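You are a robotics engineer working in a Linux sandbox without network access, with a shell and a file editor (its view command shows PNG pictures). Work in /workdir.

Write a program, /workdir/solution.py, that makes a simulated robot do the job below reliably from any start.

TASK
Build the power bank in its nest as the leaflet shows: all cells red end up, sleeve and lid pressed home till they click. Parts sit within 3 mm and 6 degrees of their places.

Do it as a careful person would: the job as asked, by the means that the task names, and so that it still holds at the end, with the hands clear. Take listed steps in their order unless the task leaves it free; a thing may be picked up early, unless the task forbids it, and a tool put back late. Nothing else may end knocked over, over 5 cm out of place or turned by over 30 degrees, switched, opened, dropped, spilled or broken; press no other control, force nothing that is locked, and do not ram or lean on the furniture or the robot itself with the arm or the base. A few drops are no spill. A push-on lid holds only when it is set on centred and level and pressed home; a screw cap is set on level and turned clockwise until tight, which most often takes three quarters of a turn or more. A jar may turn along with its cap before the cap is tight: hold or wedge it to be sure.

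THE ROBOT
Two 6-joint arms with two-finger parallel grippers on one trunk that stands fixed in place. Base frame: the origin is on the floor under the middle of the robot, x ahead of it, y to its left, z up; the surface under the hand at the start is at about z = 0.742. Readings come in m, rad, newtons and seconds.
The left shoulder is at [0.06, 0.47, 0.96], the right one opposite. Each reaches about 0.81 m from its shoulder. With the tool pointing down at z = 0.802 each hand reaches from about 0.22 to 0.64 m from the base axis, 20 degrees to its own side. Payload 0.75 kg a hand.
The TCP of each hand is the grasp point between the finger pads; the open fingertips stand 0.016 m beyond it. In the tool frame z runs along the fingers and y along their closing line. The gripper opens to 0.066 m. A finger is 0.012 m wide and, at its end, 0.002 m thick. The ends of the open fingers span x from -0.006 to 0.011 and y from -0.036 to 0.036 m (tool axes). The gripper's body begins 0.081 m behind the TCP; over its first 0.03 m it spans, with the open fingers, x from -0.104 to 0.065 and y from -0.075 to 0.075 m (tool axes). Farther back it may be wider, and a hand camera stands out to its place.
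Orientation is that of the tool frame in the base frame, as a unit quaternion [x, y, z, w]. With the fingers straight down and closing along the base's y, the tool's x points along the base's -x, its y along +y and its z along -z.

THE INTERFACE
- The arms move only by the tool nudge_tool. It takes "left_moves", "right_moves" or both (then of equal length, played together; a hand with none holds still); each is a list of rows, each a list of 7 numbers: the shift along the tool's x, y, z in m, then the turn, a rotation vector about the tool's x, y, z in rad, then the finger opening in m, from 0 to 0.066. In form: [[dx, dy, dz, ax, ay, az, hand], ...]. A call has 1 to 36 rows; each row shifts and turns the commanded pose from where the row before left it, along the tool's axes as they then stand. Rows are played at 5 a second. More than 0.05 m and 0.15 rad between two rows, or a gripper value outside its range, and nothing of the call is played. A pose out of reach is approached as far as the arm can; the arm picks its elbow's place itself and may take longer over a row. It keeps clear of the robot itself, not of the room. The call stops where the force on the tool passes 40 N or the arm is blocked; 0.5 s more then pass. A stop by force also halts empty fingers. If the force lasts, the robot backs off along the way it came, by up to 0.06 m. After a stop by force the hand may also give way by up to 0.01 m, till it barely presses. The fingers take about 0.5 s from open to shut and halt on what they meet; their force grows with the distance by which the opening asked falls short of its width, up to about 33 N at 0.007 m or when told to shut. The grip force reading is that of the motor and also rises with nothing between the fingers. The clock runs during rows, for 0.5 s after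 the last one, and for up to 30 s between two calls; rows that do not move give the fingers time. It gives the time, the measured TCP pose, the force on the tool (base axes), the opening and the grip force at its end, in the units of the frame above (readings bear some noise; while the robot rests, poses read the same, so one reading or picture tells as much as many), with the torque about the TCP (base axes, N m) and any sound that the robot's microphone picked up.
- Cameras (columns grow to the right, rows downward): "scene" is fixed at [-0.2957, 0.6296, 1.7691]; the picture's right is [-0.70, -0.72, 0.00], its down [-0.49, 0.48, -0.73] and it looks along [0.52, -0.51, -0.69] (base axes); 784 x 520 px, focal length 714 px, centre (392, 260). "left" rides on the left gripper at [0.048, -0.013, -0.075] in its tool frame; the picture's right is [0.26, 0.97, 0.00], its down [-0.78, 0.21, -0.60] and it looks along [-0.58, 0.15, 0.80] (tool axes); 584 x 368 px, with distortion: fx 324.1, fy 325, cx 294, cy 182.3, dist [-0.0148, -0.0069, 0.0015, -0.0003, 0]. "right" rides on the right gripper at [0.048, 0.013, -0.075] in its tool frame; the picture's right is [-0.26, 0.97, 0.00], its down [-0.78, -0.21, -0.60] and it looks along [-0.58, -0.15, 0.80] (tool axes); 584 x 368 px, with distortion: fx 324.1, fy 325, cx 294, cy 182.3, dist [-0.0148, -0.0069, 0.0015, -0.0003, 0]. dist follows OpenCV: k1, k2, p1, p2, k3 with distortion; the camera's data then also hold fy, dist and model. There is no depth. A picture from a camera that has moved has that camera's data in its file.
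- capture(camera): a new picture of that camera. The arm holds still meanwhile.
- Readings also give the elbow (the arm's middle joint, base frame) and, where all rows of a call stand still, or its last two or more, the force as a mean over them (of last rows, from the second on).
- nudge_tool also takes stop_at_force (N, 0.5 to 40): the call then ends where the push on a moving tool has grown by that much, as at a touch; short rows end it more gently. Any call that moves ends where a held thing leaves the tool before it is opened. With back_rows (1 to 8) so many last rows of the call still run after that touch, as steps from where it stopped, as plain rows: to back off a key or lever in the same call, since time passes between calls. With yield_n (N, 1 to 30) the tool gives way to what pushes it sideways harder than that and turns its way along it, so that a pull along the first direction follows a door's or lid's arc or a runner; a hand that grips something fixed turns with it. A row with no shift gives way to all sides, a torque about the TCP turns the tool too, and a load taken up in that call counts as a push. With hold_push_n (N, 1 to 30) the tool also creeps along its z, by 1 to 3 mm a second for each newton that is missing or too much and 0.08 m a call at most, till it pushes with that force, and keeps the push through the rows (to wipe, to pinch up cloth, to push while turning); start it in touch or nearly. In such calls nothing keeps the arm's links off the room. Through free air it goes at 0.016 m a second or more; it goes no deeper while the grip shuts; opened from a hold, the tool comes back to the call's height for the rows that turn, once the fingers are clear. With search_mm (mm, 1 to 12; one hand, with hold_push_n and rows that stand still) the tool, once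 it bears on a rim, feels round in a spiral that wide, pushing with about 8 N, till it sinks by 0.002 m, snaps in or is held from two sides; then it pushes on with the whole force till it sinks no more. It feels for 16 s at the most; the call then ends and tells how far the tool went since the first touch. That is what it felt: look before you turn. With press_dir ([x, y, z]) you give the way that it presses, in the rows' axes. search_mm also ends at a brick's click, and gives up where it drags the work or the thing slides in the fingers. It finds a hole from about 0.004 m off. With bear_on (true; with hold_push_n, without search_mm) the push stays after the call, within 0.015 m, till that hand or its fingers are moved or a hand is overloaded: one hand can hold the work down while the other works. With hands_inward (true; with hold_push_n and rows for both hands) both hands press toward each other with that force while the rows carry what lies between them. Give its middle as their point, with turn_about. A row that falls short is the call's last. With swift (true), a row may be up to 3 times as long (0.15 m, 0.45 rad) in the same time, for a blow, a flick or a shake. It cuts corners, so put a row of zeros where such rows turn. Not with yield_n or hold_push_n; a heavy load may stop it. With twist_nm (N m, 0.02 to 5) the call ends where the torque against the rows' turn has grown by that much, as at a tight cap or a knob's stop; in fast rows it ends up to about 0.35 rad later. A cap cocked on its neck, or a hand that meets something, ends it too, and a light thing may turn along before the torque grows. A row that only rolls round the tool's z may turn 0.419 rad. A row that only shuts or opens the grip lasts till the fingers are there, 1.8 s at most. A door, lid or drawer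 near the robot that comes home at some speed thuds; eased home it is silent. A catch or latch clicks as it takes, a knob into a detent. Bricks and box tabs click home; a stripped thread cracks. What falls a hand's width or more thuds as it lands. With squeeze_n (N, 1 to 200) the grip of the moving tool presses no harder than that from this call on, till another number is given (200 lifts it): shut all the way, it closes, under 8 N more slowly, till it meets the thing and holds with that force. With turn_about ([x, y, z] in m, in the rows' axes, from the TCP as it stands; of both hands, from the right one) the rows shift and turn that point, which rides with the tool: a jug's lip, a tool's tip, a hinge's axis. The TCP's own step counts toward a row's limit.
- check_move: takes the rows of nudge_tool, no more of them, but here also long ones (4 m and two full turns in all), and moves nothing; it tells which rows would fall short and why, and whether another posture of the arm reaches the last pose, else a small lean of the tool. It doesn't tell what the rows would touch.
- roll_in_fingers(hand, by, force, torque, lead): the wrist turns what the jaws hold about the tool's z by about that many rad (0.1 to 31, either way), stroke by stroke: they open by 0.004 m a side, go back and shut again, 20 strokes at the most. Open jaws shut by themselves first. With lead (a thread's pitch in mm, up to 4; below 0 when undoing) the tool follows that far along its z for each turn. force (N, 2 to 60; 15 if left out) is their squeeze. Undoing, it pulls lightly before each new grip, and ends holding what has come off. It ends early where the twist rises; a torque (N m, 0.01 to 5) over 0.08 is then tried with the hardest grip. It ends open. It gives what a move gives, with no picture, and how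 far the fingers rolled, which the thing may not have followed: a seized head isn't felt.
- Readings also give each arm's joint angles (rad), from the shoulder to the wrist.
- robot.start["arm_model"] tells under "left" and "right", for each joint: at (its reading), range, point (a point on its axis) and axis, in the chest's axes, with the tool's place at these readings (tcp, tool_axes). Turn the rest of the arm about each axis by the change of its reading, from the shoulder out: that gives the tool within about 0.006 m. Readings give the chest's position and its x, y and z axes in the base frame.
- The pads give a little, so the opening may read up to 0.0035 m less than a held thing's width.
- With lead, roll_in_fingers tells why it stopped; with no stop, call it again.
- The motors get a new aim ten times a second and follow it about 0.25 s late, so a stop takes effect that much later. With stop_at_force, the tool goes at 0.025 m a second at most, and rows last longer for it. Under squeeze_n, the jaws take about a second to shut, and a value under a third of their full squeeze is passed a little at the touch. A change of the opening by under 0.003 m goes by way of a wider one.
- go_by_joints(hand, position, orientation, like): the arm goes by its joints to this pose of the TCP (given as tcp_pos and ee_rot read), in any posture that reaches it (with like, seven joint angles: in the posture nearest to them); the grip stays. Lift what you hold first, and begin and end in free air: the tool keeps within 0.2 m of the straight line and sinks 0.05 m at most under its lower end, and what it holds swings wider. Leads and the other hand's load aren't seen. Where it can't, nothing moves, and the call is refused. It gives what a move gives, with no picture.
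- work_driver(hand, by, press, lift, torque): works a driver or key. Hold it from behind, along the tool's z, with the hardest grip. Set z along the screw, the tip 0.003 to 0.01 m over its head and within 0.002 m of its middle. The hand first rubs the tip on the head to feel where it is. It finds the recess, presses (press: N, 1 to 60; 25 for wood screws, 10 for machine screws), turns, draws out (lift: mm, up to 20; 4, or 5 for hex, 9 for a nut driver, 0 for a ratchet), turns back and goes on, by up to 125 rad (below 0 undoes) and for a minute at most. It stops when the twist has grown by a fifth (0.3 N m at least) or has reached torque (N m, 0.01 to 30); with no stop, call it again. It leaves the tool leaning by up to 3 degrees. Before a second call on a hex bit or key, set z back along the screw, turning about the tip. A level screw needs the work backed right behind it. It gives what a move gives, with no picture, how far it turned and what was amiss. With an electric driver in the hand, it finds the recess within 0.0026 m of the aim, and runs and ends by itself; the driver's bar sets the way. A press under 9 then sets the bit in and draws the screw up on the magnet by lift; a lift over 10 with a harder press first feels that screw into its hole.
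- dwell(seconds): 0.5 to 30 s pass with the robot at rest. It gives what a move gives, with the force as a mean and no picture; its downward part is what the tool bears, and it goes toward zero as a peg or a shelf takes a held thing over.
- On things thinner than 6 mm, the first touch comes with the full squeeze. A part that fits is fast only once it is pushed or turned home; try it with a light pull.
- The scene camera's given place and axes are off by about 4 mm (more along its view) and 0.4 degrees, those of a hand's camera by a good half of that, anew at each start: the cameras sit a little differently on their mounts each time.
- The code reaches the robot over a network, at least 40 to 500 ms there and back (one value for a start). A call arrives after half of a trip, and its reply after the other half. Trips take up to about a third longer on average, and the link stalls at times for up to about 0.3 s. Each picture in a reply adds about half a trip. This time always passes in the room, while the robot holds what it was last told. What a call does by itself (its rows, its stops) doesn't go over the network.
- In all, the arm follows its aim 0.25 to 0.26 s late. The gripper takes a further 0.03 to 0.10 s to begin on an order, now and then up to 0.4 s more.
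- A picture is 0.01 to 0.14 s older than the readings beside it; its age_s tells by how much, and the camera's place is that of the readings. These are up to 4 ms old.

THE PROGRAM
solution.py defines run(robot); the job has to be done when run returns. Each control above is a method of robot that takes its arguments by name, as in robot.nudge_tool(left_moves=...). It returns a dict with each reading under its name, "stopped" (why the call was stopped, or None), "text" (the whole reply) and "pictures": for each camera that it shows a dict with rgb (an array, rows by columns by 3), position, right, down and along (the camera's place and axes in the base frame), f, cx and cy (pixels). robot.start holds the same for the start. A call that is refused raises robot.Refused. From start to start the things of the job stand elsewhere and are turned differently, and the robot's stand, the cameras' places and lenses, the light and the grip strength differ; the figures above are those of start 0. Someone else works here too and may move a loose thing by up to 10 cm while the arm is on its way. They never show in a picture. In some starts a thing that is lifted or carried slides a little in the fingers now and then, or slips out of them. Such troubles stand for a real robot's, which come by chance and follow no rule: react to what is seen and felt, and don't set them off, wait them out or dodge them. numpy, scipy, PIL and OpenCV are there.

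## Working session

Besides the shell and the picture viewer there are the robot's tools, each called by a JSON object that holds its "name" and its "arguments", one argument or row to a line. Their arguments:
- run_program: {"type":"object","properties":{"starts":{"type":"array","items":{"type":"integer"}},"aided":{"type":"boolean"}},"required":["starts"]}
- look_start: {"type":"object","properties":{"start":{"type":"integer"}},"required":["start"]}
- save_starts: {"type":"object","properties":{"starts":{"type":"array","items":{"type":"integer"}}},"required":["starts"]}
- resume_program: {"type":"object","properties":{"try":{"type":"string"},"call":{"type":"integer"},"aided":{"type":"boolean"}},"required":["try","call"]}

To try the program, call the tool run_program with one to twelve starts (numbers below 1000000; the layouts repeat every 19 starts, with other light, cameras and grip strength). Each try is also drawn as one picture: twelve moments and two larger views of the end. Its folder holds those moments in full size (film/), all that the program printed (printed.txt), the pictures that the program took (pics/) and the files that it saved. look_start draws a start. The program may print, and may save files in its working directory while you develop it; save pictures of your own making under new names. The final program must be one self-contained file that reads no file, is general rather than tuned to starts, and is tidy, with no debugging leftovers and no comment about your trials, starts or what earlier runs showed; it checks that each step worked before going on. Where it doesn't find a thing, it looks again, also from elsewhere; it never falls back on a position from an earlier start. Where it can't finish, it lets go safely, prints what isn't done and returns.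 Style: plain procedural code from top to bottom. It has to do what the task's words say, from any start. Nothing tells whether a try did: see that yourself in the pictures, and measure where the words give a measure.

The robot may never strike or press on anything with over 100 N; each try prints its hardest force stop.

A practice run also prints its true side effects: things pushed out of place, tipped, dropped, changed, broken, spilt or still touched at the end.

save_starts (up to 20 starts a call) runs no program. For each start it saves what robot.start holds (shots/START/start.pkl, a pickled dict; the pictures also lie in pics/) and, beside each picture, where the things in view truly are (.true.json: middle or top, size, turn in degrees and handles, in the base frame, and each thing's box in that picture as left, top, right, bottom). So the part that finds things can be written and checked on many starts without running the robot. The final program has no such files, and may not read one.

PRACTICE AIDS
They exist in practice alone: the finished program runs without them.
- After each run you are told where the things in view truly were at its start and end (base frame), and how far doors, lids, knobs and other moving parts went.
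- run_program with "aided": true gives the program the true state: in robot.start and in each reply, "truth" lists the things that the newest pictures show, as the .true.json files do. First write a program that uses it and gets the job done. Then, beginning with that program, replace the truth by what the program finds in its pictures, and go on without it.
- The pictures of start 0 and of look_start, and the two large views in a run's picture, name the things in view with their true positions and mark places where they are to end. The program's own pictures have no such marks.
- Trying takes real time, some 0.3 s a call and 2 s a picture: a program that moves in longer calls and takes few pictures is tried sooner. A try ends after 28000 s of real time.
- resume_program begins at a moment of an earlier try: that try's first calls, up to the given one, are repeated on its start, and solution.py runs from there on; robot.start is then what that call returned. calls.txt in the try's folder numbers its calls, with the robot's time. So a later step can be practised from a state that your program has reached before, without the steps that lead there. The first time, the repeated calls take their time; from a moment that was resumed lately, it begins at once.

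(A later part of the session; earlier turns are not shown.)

View /workdir/v/m0.png

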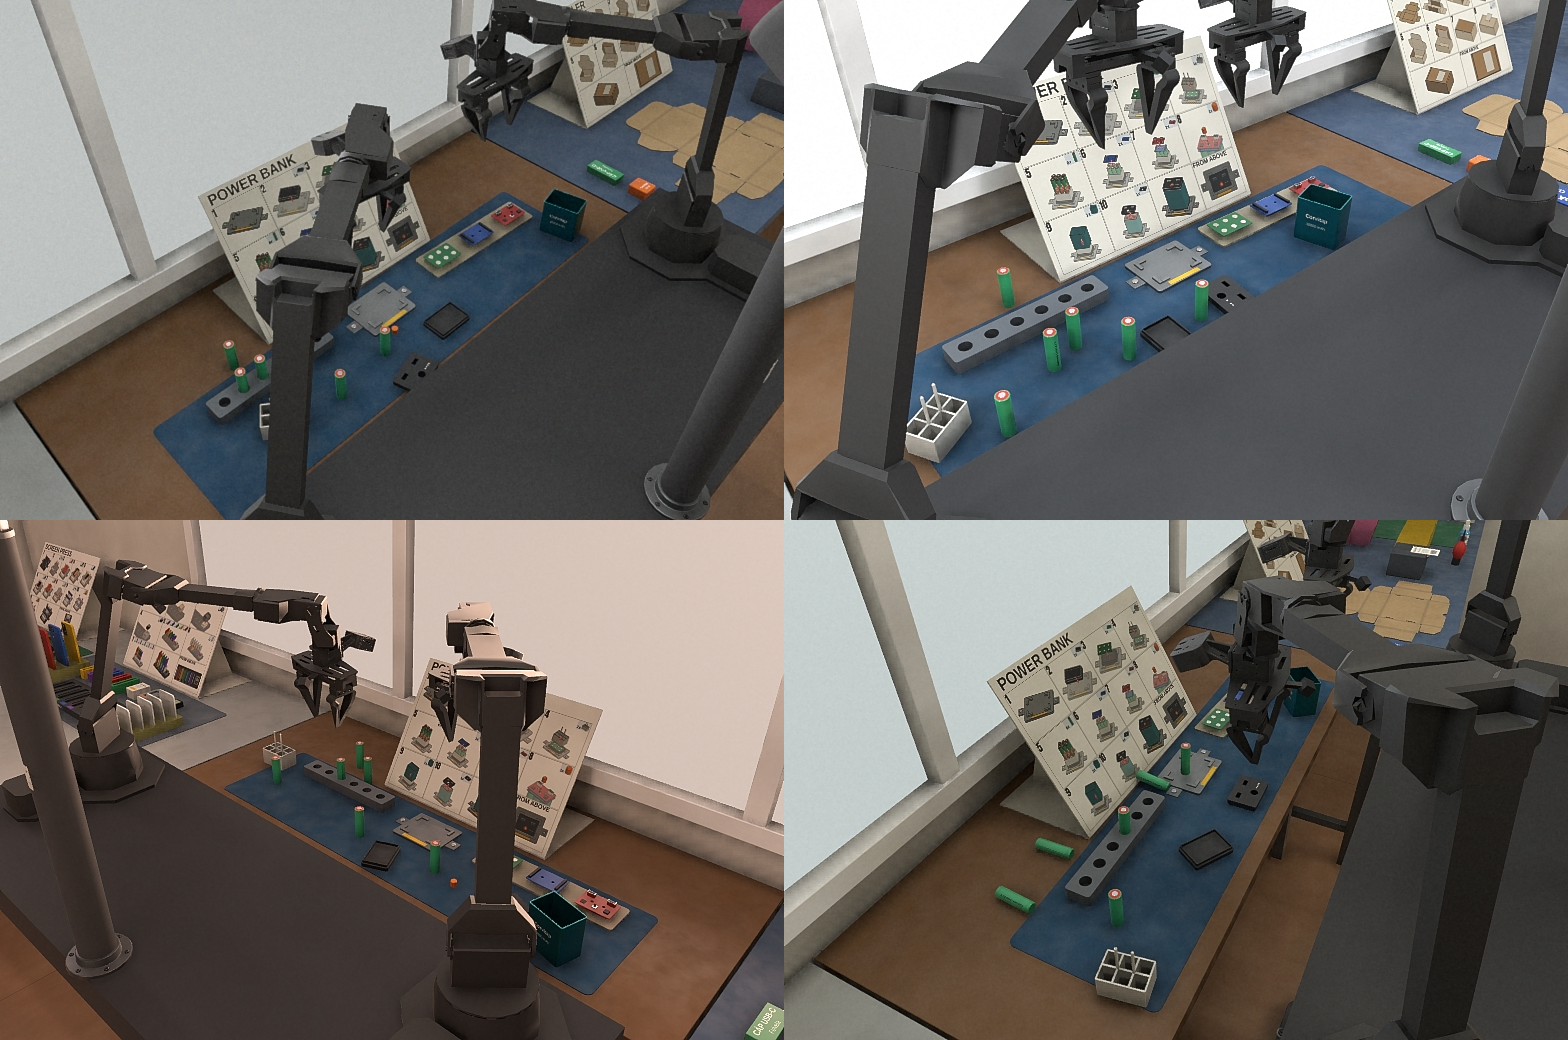

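View /workdir/v/m4.png

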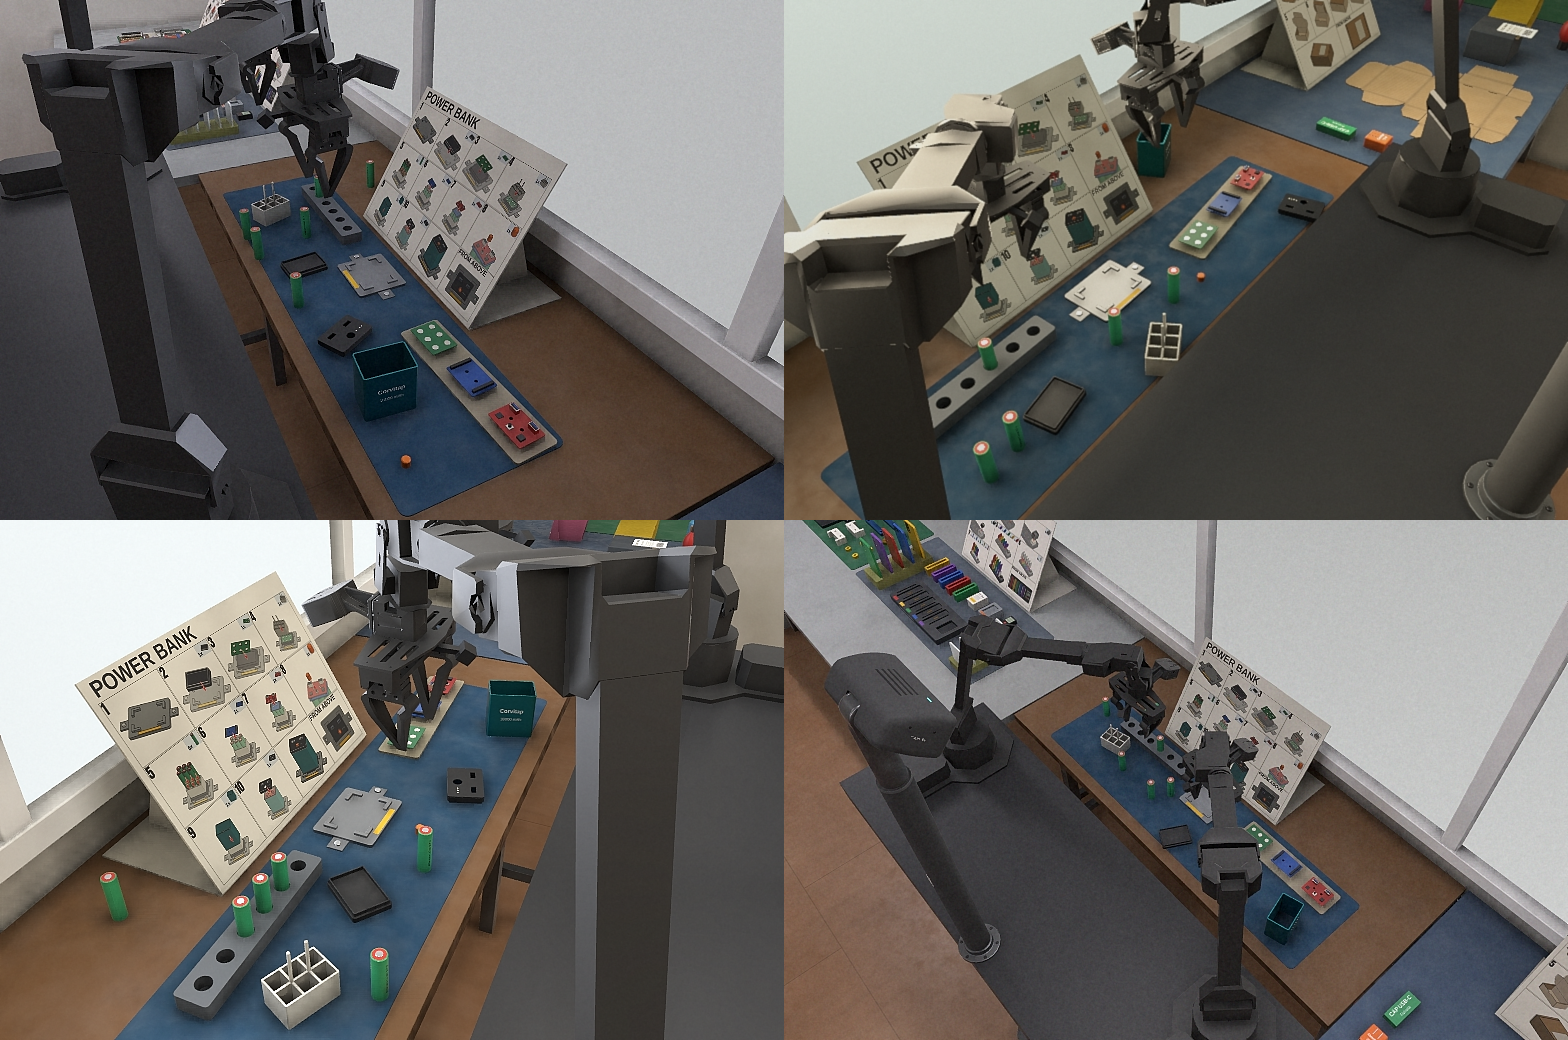

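View /workdir/v/m8.png

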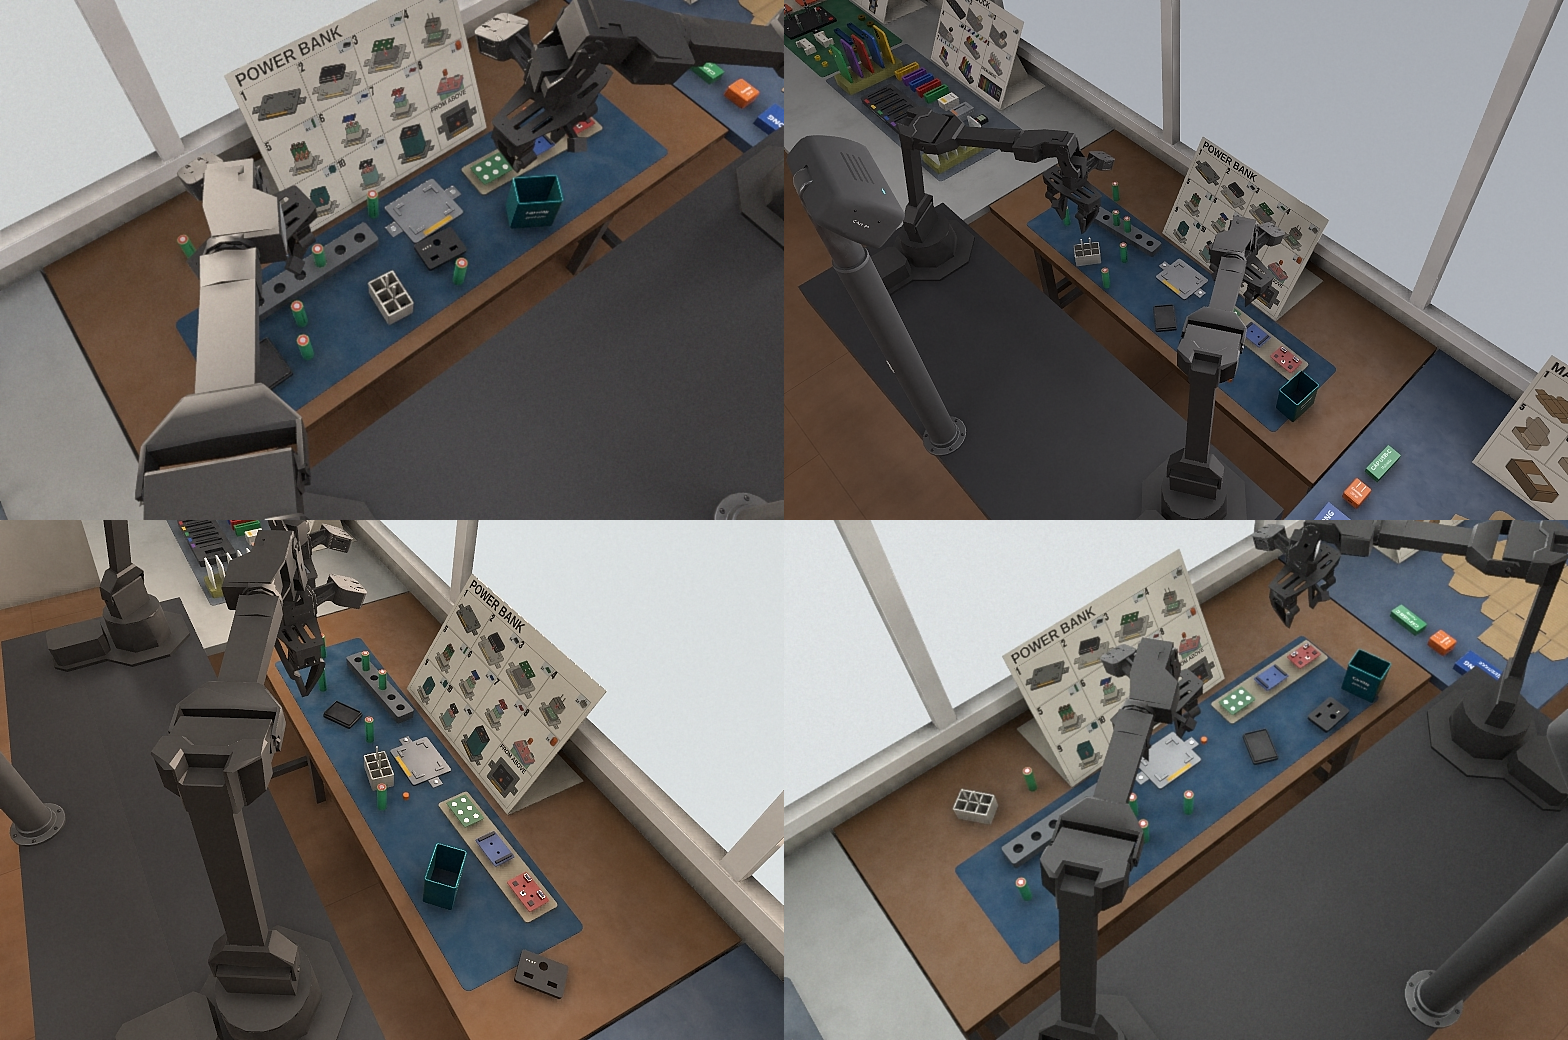

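View /workdir/v/m12.png

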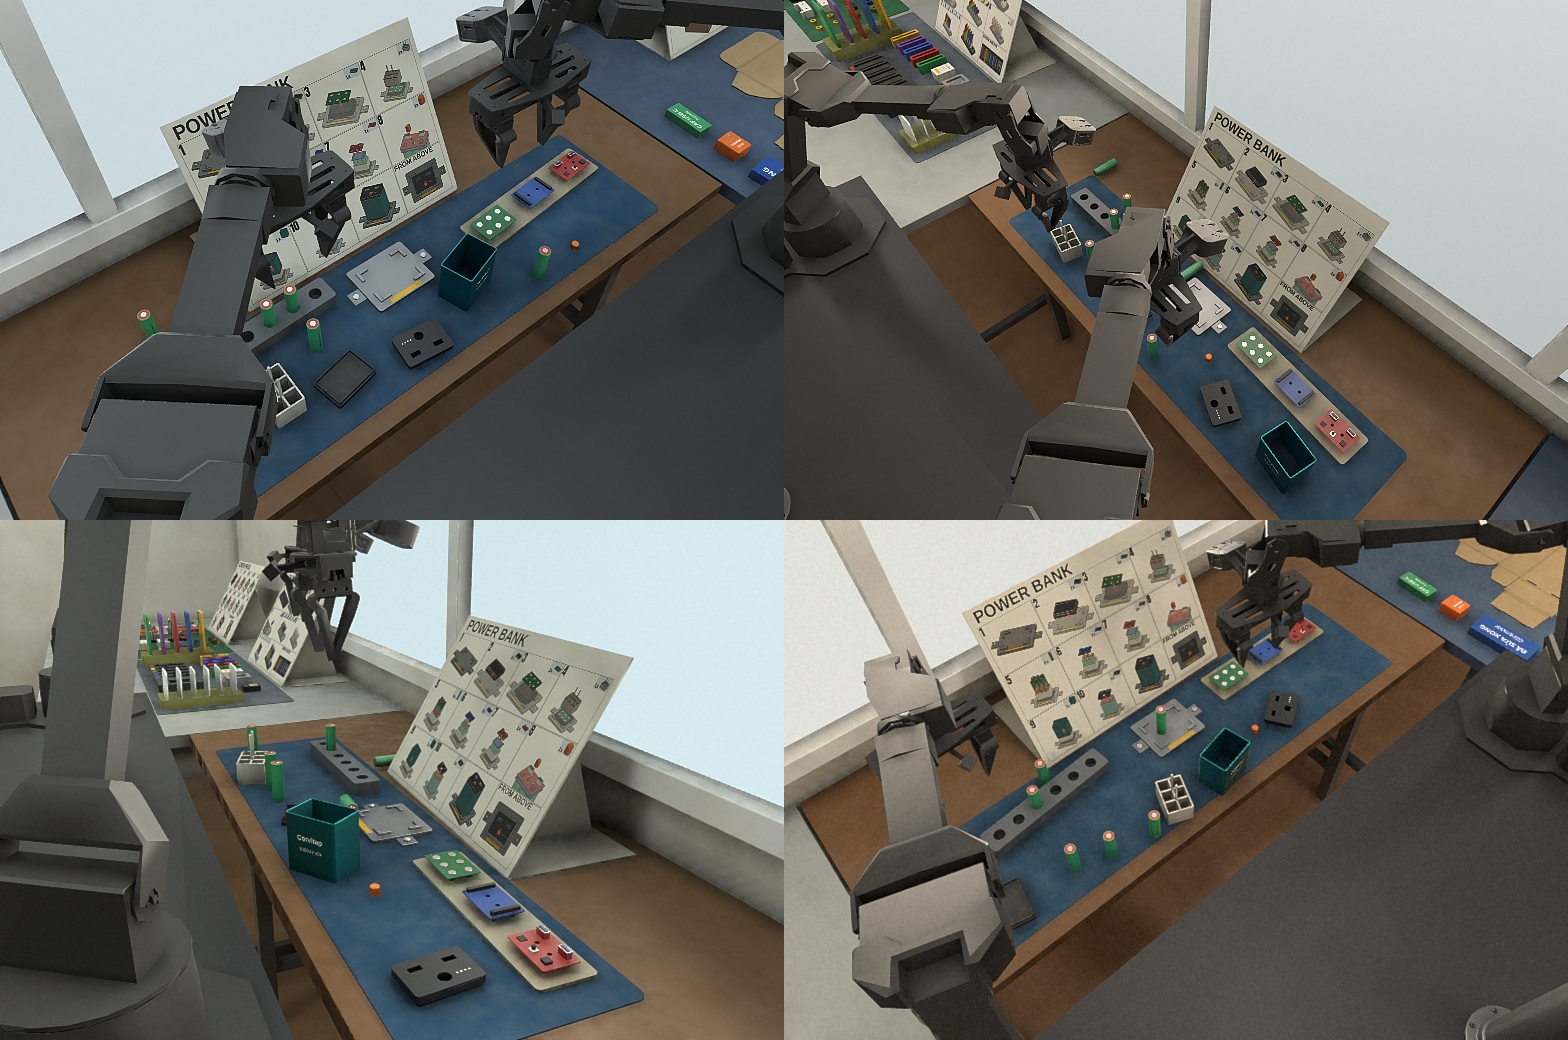

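View /workdir/v/m16.png

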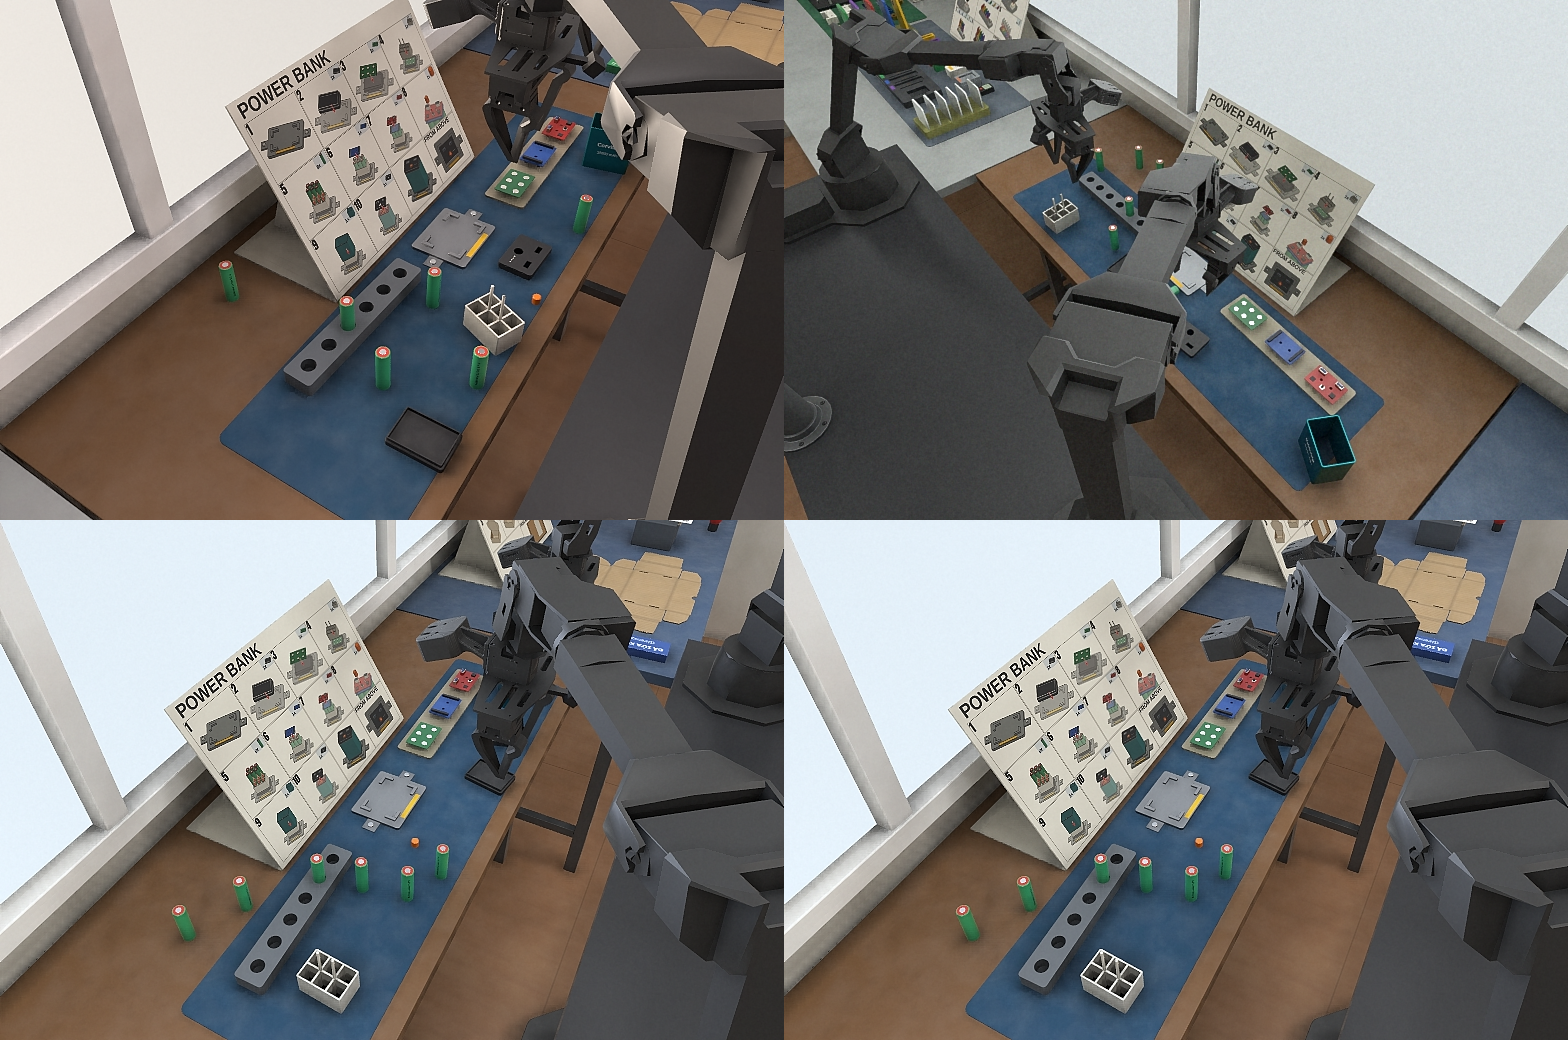

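{"name": "look_start", "arguments": {
  "start": 6
}}

```text
t: 0.0
left_tcp_pos: [0.3328, 0.1156, 0.987]
left_ee_rot: [0.002, 1.0, 0.006, -0.006]
left_wrist_force: [-0.5, -0.8, -0.1]
left_moment: [-0.03, 0.03, 0.0]
left_opening: 0.0659
left_finger_force: 0.2
left_joint angles: [0.915, 0.328, 0.0, 1.37, 0.002, 1.461, 0.909]
left_elbow: [0.1531, 0.349, 1.225]
right_tcp_pos: [0.3296, -0.1252, 1.0373]
right_ee_rot: [-0.002, 1.0, -0.007, -0.004]
right_wrist_force: [-0.3, 0.3, 0.5]
right_moment: [0.04, 0.01, 0.01]
right_opening: 0.0659
right_finger_force: 0.0
right_joint angles: [0.908, 0.284, 0.0, 1.269, 0.0, 1.606, 0.902]
right_elbow: [0.1469, -0.3593, 1.2312]
chest position: [0.0, 0.0001, 0.96]
chest axes: [[1.0, 0.0, 0.0], [0.0, 1.0, 0.0], [0.0, 0.0, 1.0]]
pictures: runs/002_start6/pics/000_scene.png, runs/002_start6/pics/000_right.png, runs/002_start6/pics/000_left.png
```

View /workdir/runs/002_start6/pics/000_scene.png

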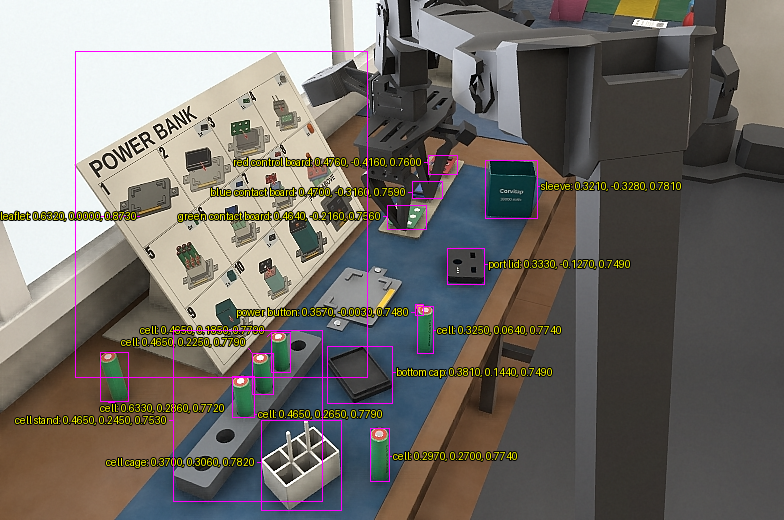

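```bash
cd /workdir; ls -R runs | head; python3 -c "
import cv2,numpy as np,pickle
ims=[]
for s in range(19):
    d=pickle.load(open(f'shots/{s}/start.pkl','rb'))
    p=d['pictures']
    print(s,d['left_tcp_pos'],d['left_ee_rot'],d['right_tcp_pos'],d['right_ee_rot'],p['scene']['position'],p['scene']['f'],p['scene']['rgb'].shape,p['left']['f'],p['left']['cx'],p['left']['cy'],p['left']['dist'],p['left']['rgb'].shape,p['right']['f'], d['chest position'], d['arm_model']['left']['point'][1], list(p['scene'].keys()))
    ims.append(np.hstack([cv2.resize(p['left']['rgb'],(584,368)),cv2.resize(p['right']['rgb'],(584,368))])[:,:,::-1])
cv2.imwrite('v/h0.png',np.vstack(ims[:4]));cv2.imwrite('v/h1.png',np.vstack(ims[4:8]))
"
```

```text
runs:
002_start6

runs/002_start6:
pics

runs/002_start6/pics:
000_left.json
000_left.png
000_right.json
0 [0.3448, 0.0736, 1.0239] [0.002, 1.0, 0.007, -0.004] [0.3472, -0.232, 1.0766] [-0.001, 1.0, -0.004, -0.005] [-0.2957  0.6296  1.7691] 714.3 (520, 784, 3) 324.1 294.0 182.3 [-0.0148 -0.0069  0.0015 -0.0003  0.    ] (368, 584, 3) 324.1 [-0.0, -0.0, 0.9598] [0.06, 0.47, 0.0] ['position', 'right', 'down', 'along', 'f', 'cx', 'cy', 'age_s', 'rgb']
1 [0.2842, 0.0481, 1.0779] [0.003, 1.0, 0.007, -0.004] [0.351, -0.2252, 1.0256] [-0.002, 1.0, -0.004, -0.004] [-0.3149  0.4955  1.4275] 714.3 (520, 784, 3) 324.1 294.0 182.3 [-0.0148 -0.0069  0.0015 -0.0003  0.    ] (368, 584, 3) 324.1 [0.0, -0.0, 0.9598] [0.06, 0.47, 0.0] ['position', 'right', 'down', 'along', 'f', 'cx', 'cy', 'age_s', 'rgb']
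2 [0.3345, 0.1113, 1.0021] [0.003, 1.0, 0.006, -0.004] [0.3696, -0.1935, 1.0335] [-0.002, 1.0, -0.005, -0.006] [-0.4799 -0.8143  1.5456] 714.3 (520, 784, 3) 324.1 294.0 182.3 [-0.0148 -0.0069  0.0015 -0.0003  0.    ] (368, 584, 3) 324.1 [0.0001, 0.0002, 0.9599] [0.06, 0.47, 0.0] ['position', 'right', 'down', 'along', 'f', 'cx', 'cy', 'age_s', 'rgb']
3 [0.3282, 0.1284, 0.986] [0.002, 1.0, 0.006, -0.005] [0.3195, -0.1507, 1.0303] [-0.002, 1.0, -0.006, -0.004] [0.1518 0.7278 1.4298] 573.3 (520, 784, 3) 324.1 294.0 182.3 [-0.0148 -0.0069  0.0015 -0.0003  0.    ] (368, 584, 3) 324.1 [0.0, -0.0001, 0.9599] [0.06, 0.47, 0.0] ['position', 'right', 'down', 'along', 'f', 'cx', 'cy', 'age_s', 'rgb']
4 [0.3158, 0.1585, 1.0637] [0.002, 1.0, 0.005, -0.004] [0.3131, -0.1622, 1.0413] [-0.003, 1.0, -0.005, -0.005] [ 0.0896 -0.8147  1.371 ] 587.2 (520, 784, 3) 324.1 294.0 182.3 [-0.0148 -0.0069  0.0015 -0.0003  0.    ] (368, 584, 3) 324.1 [0.0001, -0.0, 0.9599] [0.06, 0.47, 0.0] ['position', 'right', 'down', 'along', 'f', 'cx', 'cy', 'age_s', 'rgb']
5 [0.3882, 0.1506, 0.9505] [0.001, 1.0, 0.006, -0.006] [0.3773, -0.1766, 0.9878] [-0.003, 1.0, -0.005, -0.006] [-0.1407  0.4868  1.4718] 651.7 (520, 784, 3) 324.1 294.0 182.3 [-0.0148 -0.0069  0.0015 -0.0003  0.    ] (368, 584, 3) 324.1 [-0.0001, 0.0001, 0.96] [0.06, 0.47, 0.0] ['position', 'right', 'down', 'along', 'f', 'cx', 'cy', 'age_s', 'rgb']
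6 [0.3328, 0.1156, 0.987] [0.002, 1.0, 0.006, -0.006] [0.3296, -0.1252, 1.0373] [-0.002, 1.0, -0.007, -0.004] [0.0942 0.7052 1.3577] 696.3 (520, 784, 3) 324.1 294.0 182.3 [-0.0148 -0.0069  0.0015 -0.0003  0.    ] (368, 584, 3) 324.1 [0.0, 0.0001, 0.96] [0.06, 0.47, 0.0] ['position', 'right', 'down', 'along', 'f', 'cx', 'cy', 'age_s', 'rgb']
7 [0.3334, 0.1154, 1.0363] [0.002, 1.0, 0.007, -0.005] [0.3282, -0.1289, 0.9855] [-0.002, 1.0, -0.006, -0.004] [-0.3189 -0.7691  2.2474] 714.3 (520, 784, 3) 324.1 294.0 182.3 [-0.0148 -0.0069  0.0015 -0.0003  0.    ] (368, 584, 3) 324.1 [0.0001, -0.0, 0.9601] [0.06, 0.47, 0.0] ['position', 'right', 'down', 'along', 'f', 'cx', 'cy', 'age_s', 'rgb']
8 [0.3761, 0.3186, 0.981] [0.001, 1.0, 0.004, -0.006] [0.2855, -0.0371, 1.0645] [-0.003, 1.0, -0.007, -0.004] [0.0047 0.3938 1.6608] 603.6 (520, 784, 3) 324.1 294.0 182.3 [-0.0148 -0.0069  0.0015 -0.0003  0.    ] (368, 584, 3) 324.1 [0.0001, -0.0002, 0.96] [0.06, 0.47, 0.0] ['position', 'right', 'down', 'along', 'f', 'cx', 'cy', 'age_s', 'rgb']
9 [0.2692, 0.1042, 1.0657] [0.002, 1.0, 0.007, -0.005] [0.407, -0.2612, 1.0085] [-0.002, 1.0, -0.004, -0.006] [-0.3477 -0.8359  2.2124] 714.3 (520, 784, 3) 324.1 294.0 182.3 [-0.0148 -0.0069  0.0015 -0.0003  0.    ] (368, 584, 3) 324.1 [-0.0001, -0.0001, 0.96] [0.06, 0.47, 0.0] ['position', 'right', 'down', 'along', 'f', 'cx', 'cy', 'age_s', 'rgb']
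10 [0.3375, 0.1033, 1.0426] [0.002, 1.0, 0.007, -0.005] [0.2646, -0.1158, 1.0785] [-0.003, 1.0, -0.007, -0.003] [ 0.0958 -0.7712  1.6276] 546.6 (520, 784, 3) 324.1 294.0 182.3 [-0.0148 -0.0069  0.0015 -0.0003  0.    ] (368, 584, 3) 324.1 [0.0001, -0.0, 0.9598] [0.06, 0.47, 0.0] ['position', 'right', 'down', 'along', 'f', 'cx', 'cy', 'age_s', 'rgb']
11 [0.3391, 0.0981, 1.0258] [0.002, 1.0, 0.007, -0.004] [0.4145, -0.2938, 1.0047] [-0.002, 1.0, -0.003, -0.007] [-0.1775  0.5009  1.9602] 714.3 (520, 784, 3) 324.1 294.0 182.3 [-0.0148 -0.0069  0.0015 -0.0003  0.    ] (368, 584, 3) 324.1 [0.0001, -0.0001, 0.9599] [0.06, 0.47, 0.0] ['position', 'right', 'down', 'along', 'f', 'cx', 'cy', 'age_s', 'rgb']
12 [0.3664, 0.199, 1.0308] [0.001, 1.0, 0.005, -0.007] [0.3362, -0.1085, 1.0492] [-0.002, 1.0, -0.007, -0.005] [-0.0578  0.4056  1.6179] 684.3 (520, 784, 3) 324.1 294.0 182.3 [-0.0148 -0.0069  0.0015 -0.0003  0.    ] (368, 584, 3) 324.1 [-0.0002, -0.0, 0.96] [0.06, 0.47, 0.0] ['position', 'right', 'down', 'along', 'f', 'cx', 'cy', 'age_s', 'rgb']
13 [0.346, 0.0667, 1.0314] [0.002, 1.0, 0.008, -0.005] [0.3592, -0.2121, 1.0148] [-0.002, 1.0, -0.005, -0.006] [ 0.1079 -0.5382  1.6725] 550.3 (520, 784, 3) 324.1 294.0 182.3 [-0.0148 -0.0069  0.0015 -0.0003  0.    ] (368, 584, 3) 324.1 [0.0, -0.0, 0.96] [0.06, 0.47, 0.0] ['position', 'right', 'down', 'along', 'f', 'cx', 'cy', 'age_s', 'rgb']
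14 [0.4242, 0.3035, 1.0156] [0.001, 1.0, 0.004, -0.006] [0.3411, -0.0891, 1.0241] [-0.002, 1.0, -0.007, -0.005] [ 0.085  -0.8659  1.1553] 705.7 (520, 784, 3) 324.1 294.0 182.3 [-0.0148 -0.0069  0.0015 -0.0003  0.    ] (368, 584, 3) 324.1 [0.0001, -0.0001, 0.96] [0.06, 0.47, 0.0] ['position', 'right', 'down', 'along', 'f', 'cx', 'cy', 'age_s', 'rgb']
15 [0.4638, 0.3321, 0.9878] [0.001, 1.0, 0.002, -0.008] [0.3897, -0.1456, 0.9756] [-0.003, 1.0, -0.006, -0.006] [-0.0472  0.4018  1.6558] 613.5 (520, 784, 3) 324.1 294.0 182.3 [-0.0148 -0.0069  0.0015 -0.0003  0.    ] (368, 584, 3) 324.1 [-0.0001, -0.0004, 0.9601] [0.06, 0.47, 0.0] ['position', 'right', 'down', 'along', 'f', 'cx', 'cy', 'age_s', 'rgb']
16 [0.3245, 0.1402, 1.0491] [0.002, 1.0, 0.006, -0.004] [0.3286, -0.1282, 1.047] [-0.003, 1.0, -0.006, -0.004] [0.1244 0.7144 1.421 ] 666.1 (520, 784, 3) 324.1 294.0 182.3 [-0.0148 -0.0069  0.0015 -0.0003  0.    ] (368, 584, 3) 324.1 [0.0001, 0.0001, 0.9599] [0.06, 0.47, 0.0] ['position', 'right', 'down', 'along', 'f', 'cx', 'cy', 'age_s', 'rgb']
17 [0.3475, 0.0588, 1.0071] [0.002, 1.0, 0.008, -0.005] [0.3608, -0.2651, 0.9931] [-0.002, 1.0, -0.003, -0.005] [ 0.0118 -0.6319  1.6127] 520.8 (520, 784, 3) 324.1 294.0 182.3 [-0.0148 -0.0069  0.0015 -0.0003  0.    ] (368, 584, 3) 324.1 [0.0001, -0.0, 0.96] [0.06, 0.47, 0.0] ['position', 'right', 'down', 'along', 'f', 'cx', 'cy', 'age_s', 'rgb']
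18 [0.3279, 0.1317, 1.0512] [0.001, 1.0, 0.006, -0.005] [0.3566, -0.2161, 1.0039] [-0.002, 1.0, -0.005, -0.005] [0.1959 0.6554 1.5185] 623.2 (520, 784, 3) 324.1 294.0 182.3 [-0.0148 -0.0069  0.0015 -0.0003  0.    ] (368, 584, 3) 324.1 [-0.0002, -0.0001, 0.9601] [0.06, 0.47, 0.0] ['position', 'right', 'down', 'along', 'f', 'cx', 'cy', 'age_s', 'rgb']
```

View /workdir/v/h0.png

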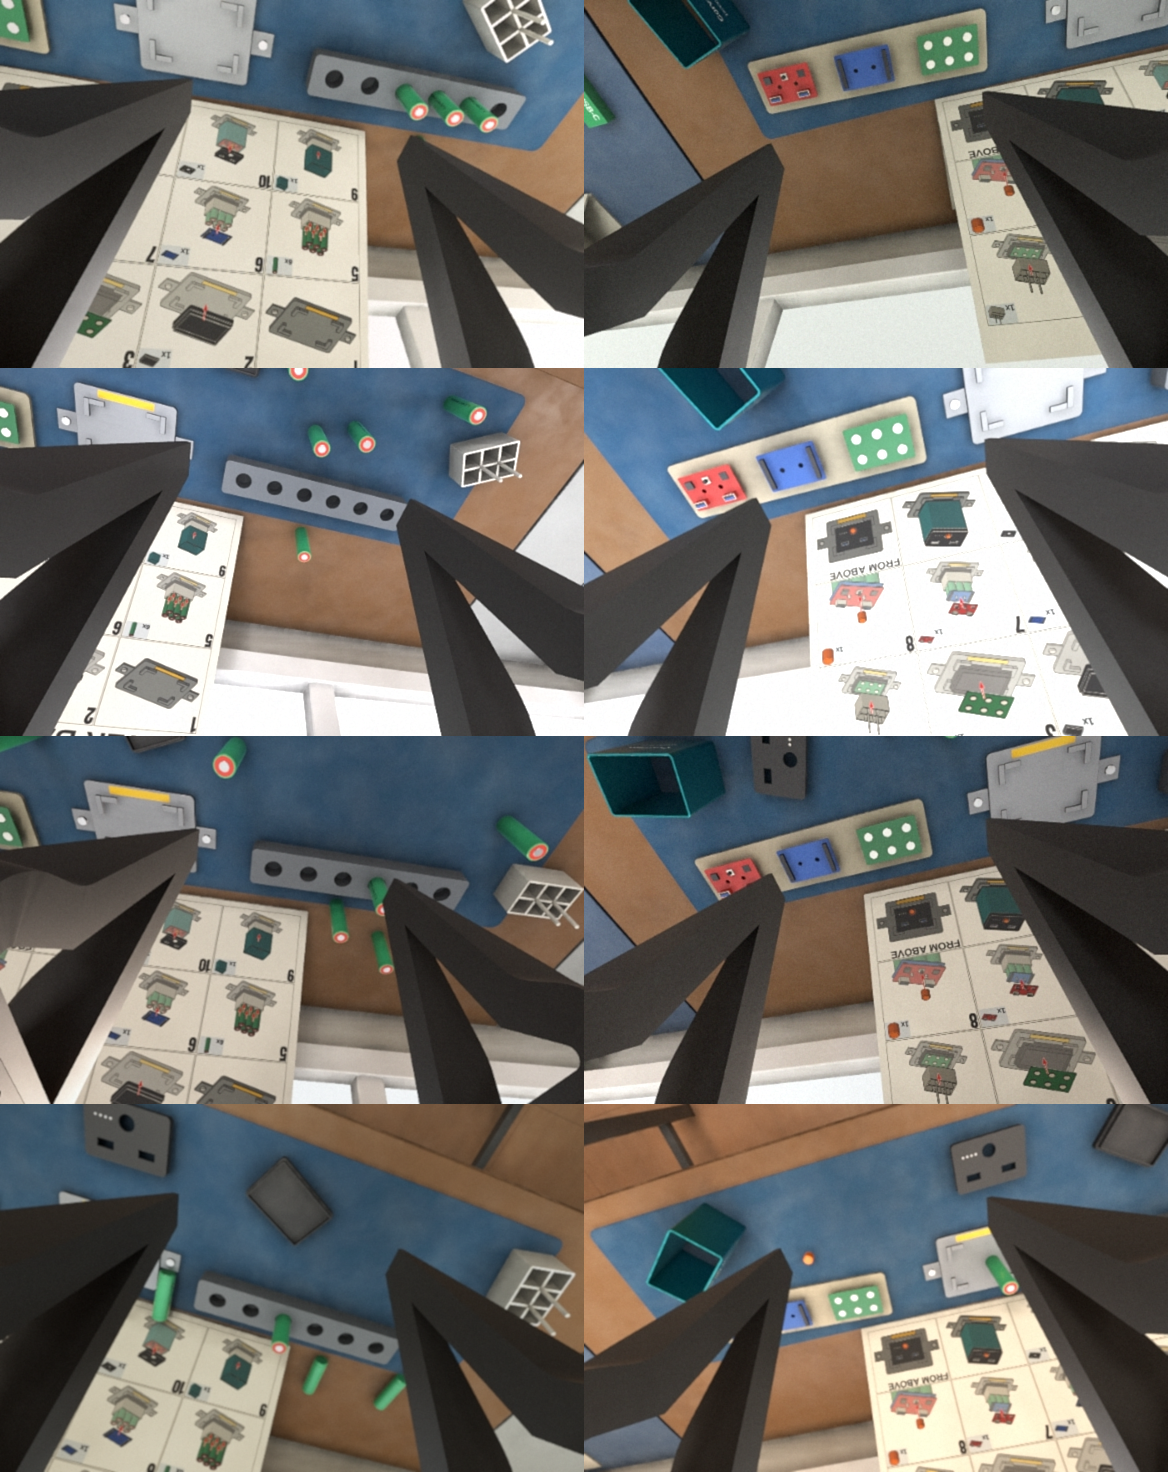

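```bash
cd /workdir; mkdir -p dev; cat > dev/base.py <<'EOF'
import numpy as np, time, pickle, cv2
from scipy.spatial.transform import Rotation as Rot
np.set_printoptions(precision=4,suppress=True,linewidth=200)
def unit(v):
    v=np.asarray(v,float); return v/np.linalg.norm(v)
def pose_of(r,h):
    T=np.eye(4); T[:3,:3]=Rot.from_quat(r[h+'_ee_rot']).as_matrix(); T[:3,3]=r[h+'_tcp_pos']; return T
def cam_of(p):
    T=np.eye(4); T[:3,:3]=Rot.from_matrix(np.array([p['right'],p['down'],p['along']]).T).as_matrix(); T[:3,3]=p['position']; return T
def tool_pose(p,az,tilt,roll=0):
    # az: heading in which the fingers lean, tilt from vertical
    R=Rot.from_euler('z',az,degrees=True)*Rot.from_euler('y',180-tilt,degrees=True)*Rot.from_euler('z',roll,degrees=True)
    T=np.eye(4); T[:3,:3]=R.as_matrix(); T[:3,3]=p; return T
def rows_between(A,B,op,step=0.04,ang=0.13):
    rv=Rot.from_matrix(A[:3,:3].T@B[:3,:3]).as_rotvec()
    d=B[:3,3]-A[:3,3]
    n=max(1,int(np.ceil(max(np.linalg.norm(d)/step,np.linalg.norm(rv)/ang))))
    rows=[];R=A[:3,:3]
    for i in range(n):
        rows.append([*(R.T@d/n),*(rv/n),op]); R=R@Rot.from_rotvec(rv/n).as_matrix()
    return [[float(x) for x in r] for r in rows]
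def err(A,B):
    return (B[:3,3]-A[:3,3])*1000, np.degrees(Rot.from_matrix(B[:3,:3]@A[:3,:3].T).as_rotvec())
class Arm:
    def __init__(s,robot,h):
        s.robot=robot;s.h=h;s.cmd=pose_of(robot.start,h);s.op=0.066;s.r=robot.start
    def go(s,T,**kw):
        rows=rows_between(s.cmd,T,s.op,kw.pop('step',0.04))
        for i in range(0,len(rows),36):
            s.r=s.robot.nudge_tool(**{s.h+'_moves':rows[i:i+36]},**kw)
        s.cmd=T.copy()
        print('go',s.h,T[:3,3],'err',*err(T,pose_of(s.r,s.h)),s.r['stopped'],'F',s.r[s.h+'_wrist_force'],'t',s.r['t'],list(s.r.get('pictures',{}).keys()))
        return s.r
EOF
cat > dev/e1.py <<'EOF'
def run(robot):
    L=Arm(robot,'left');R=Arm(robot,'right')
    print(robot.start.get('truth'))
    t=time.time()
    r=robot.nudge_tool(left_moves=[[0,0,0,0,0,0,0.066]])
    print(time.time()-t); print(r['text']); print(r.keys())
    L.go(tool_pose([0.30,0.30,1.0],0,0))
    for y in (-0.13,-0.03):
        for x,z in ((0.45,1.0),(0.44,0.92),(0.42,0.85)):
            R.go(tool_pose([x,y,z],10,25))
            t=time.time(); r=robot.capture(camera='right'); print(time.time()-t)
    print(r['text']); print(r.keys()); print(r.get('truth'))
    R.go(tool_pose([0.33,-0.2,1.0],0,0))
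    R.go(tool_pose([0.33,-0.3,1.0],0,0))
    for y in (0.13,0.03):
        for x,z in ((0.45,1.0),(0.44,0.92),(0.42,0.87)):
            L.go(tool_pose([x,y,z],-10,25))
            r=robot.capture(camera='left')
    print(robot.check_move(left_moves=[[-0.3,0,0,0,0,0,0.066]]))
EOF
cat dev/base.py dev/e1.py > solution.py
```

```text
(no output)
```

{"name": "run_program", "arguments": {
  "starts": [0],
  "aided": true
}}

```text
start 0: the program ran to its end; ended at 38 s after 29 calls; force stops 0; side effects: none; picture: runs/003_start0/film.png
truly, at the start (base frame, m): bottom cap middle [0.288, -0.068, 0.749], turned 90.0 degrees; green contact board middle [0.411, -0.188, 0.756], turned -93.0 degrees; cell cage middle [0.322, 0.296, 0.782], turned 54.0 degrees; cell middle [0.483, 0.282, 0.772], turned -49.0 degrees; cell middle [0.415, 0.305, 0.779], turned -50.0 degrees; cell middle [0.415, 0.265, 0.779], turned -10.0 degrees; cell middle [0.415, 0.225, 0.779], turned 30.0 degrees; cell middle [0.299, 0.186, 0.774], turned -163.0 degrees; cell middle [0.315, 0.067, 0.774], turned 27.0 degrees; blue contact board middle [0.405, -0.287, 0.759], turned -93.0 degrees; red control board middle [0.4, -0.387, 0.76], turned -93.0 degrees; power button middle [0.339, 0.019, 0.748], turned 69.0 degrees; sleeve middle [0.298, -0.441, 0.781], turned -167.0 degrees; port lid middle [0.239, 0.064, 0.749], turned -74.0 degrees; leaflet middle [0.57, -0.005, 0.873], turned -91.0 degrees; cell stand middle [0.415, 0.245, 0.753], turned -90.0 degrees
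truly, at the end (base frame, m): bottom cap middle [0.288, -0.068, 0.749], turned 90.0 degrees; green contact board middle [0.411, -0.188, 0.756], turned -93.0 degrees; cell cage middle [0.322, 0.296, 0.782], turned 54.0 degrees; cell middle [0.483, 0.282, 0.772], turned -49.0 degrees; cell middle [0.415, 0.305, 0.779], turned -50.0 degrees; cell middle [0.415, 0.265, 0.779], turned -10.0 degrees; cell middle [0.415, 0.225, 0.779], turned 30.0 degrees; cell middle [0.299, 0.186, 0.774], turned -163.0 degrees; cell middle [0.315, 0.067, 0.774], turned 27.0 degrees; blue contact board middle [0.405, -0.287, 0.759], turned -93.0 degrees; red control board middle [0.4, -0.387, 0.76], turned -93.0 degrees; power button middle [0.339, 0.019, 0.748], turned 69.0 degrees; sleeve middle [0.298, -0.441, 0.781], turned -167.0 degrees; port lid middle [0.239, 0.064, 0.749], turned -74.0 degrees; leaflet middle [0.57, -0.005, 0.873], turned -91.0 degrees; cell stand middle [0.415, 0.245, 0.753], turned -90.0 degrees
rad; no clear posture reaches the last pose from here)', 'left hand would fall short': 'row 1 (row 1: the arm is stretched; short by 0.179 m and 0.0 rad; no clear posture reaches the last pose from here)', 'truth': [{'name': 'bottom cap', 'centre': [0.288, -0.068, 0.749], 'size': [0.076, 0.054, 0.013], 'yaw': 90.0, 'tilt': 0, 'foot_top_z': [0.742, 0.755]}, {'name': 'green contact board', 'centre': [0.411, -0.188, 0.756], 'size': [0.068, 0.046, 0.003], 'yaw': -93.0, 'tilt': 0, 'foot_top_z': [0.755, 0.758]}, {'name': 'cell cage', 'centre': [0.322, 0.296, 0.782], 'size': [0.068, 0.046, 0.08], 'yaw': 54.0, 'tilt': 0, 'foot_top_z': [0.742, 0.822]}, {'name': 'cell', 'centre': [0.483, 0.282, 0.772], 'size': [0.018, 0.018, 0.065], 'yaw': -49.0, 'tilt': 0, 'foot_top_z': [0.74, 0.805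]}, {'name': 'cell', 'centre': [0.415, 0.305, 0.779], 'size': [0.018, 0.018, 0.065], 'yaw': -50.0, 'tilt': 0, 'foot_top_z': [0.747, 0.812]}, {'name': 'cell', 'centre': [0.415, 0.265, 0.779], 'size': [0.018, 0.018, 0.065], 'yaw': -10.0, 'tilt': 0, 'foot_top_z': [0.747, 0.812]}, {'name': 'cell', 'centre': [0.299, 0.186, 0.774], 'size': [0.018, 0.018, 0.065], 'yaw': -163.0, 'tilt': 0, 'foot_top_z': [0.742, 0.807]}, {'name': 'cell', 'centre': [0.315, 0.067, 0.774], 'size': [0.018, 0.018, 0.065], 'yaw': 27.0, 'tilt': 0, 'foot_top_z': [0.742, 0.807]}, {'name': 'blue contact board', 'centre': [0.405, -0.287, 0.759], 'size': [0.066, 0.044, 0.008], 'yaw': -93.0, 'tilt': 0, 'foot_top_z': [0.755, 0.763]}, {'name': 'red control board', 'centre': [0.4, -0.387, 0.76], 'size': [0.066, 0.044, 0.01], 'yaw': -93.0, 'tilt': 0, 'foot_top_z': [0.755, 0.765]}, {'name': 'power button', 'centre': [0.339, 0.019, 0.748], 'size': [0.012, 0.012, 0.012], 'yaw': 69.0, 'tilt': 0, 'foot_top_z': [0.742, 0.753]}, {'name': 'sleeve', 'centre': [0.298, -0.441, 0.781], 'size': [0.076, 0.054, 0.079], 'yaw': -167.0, 'tilt': 0, 'foot_top_z': [0.742, 0.821]}, {'name': 'port lid', 'centre': [0.239, 0.064, 0.749], 'size': [0.076, 0.054, 0.013], 'yaw': -74.0, 'tilt': 0, 'foot_top_z': [0.742, 0.755]}, {'name': 'leaflet', 'centre': [0.57, -0.005, 0.873], 'size': [0.42, 0.193, 0.265], 'yaw': -91.0, 'tilt': 0, 'foot_top_z': [0.74, 1.005]}, {'name': 'cell stand', 'centre': [0.415, 0.245, 0.753], 'size': [0.25, 0.044, 0.023], 'yaw': -90.0, 'tilt': 0, 'foot_top_z': [0.742, 0.765]}, {'name': 'board rest', 'centre': [0.405, -0.287, 0.748], 'size': [0.29, 0.07, 0.013], 'yaw': -93.0, 'tilt': 0, 'foot_top_z': [0.742, 0.755]}], 'pictures': {}}
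```

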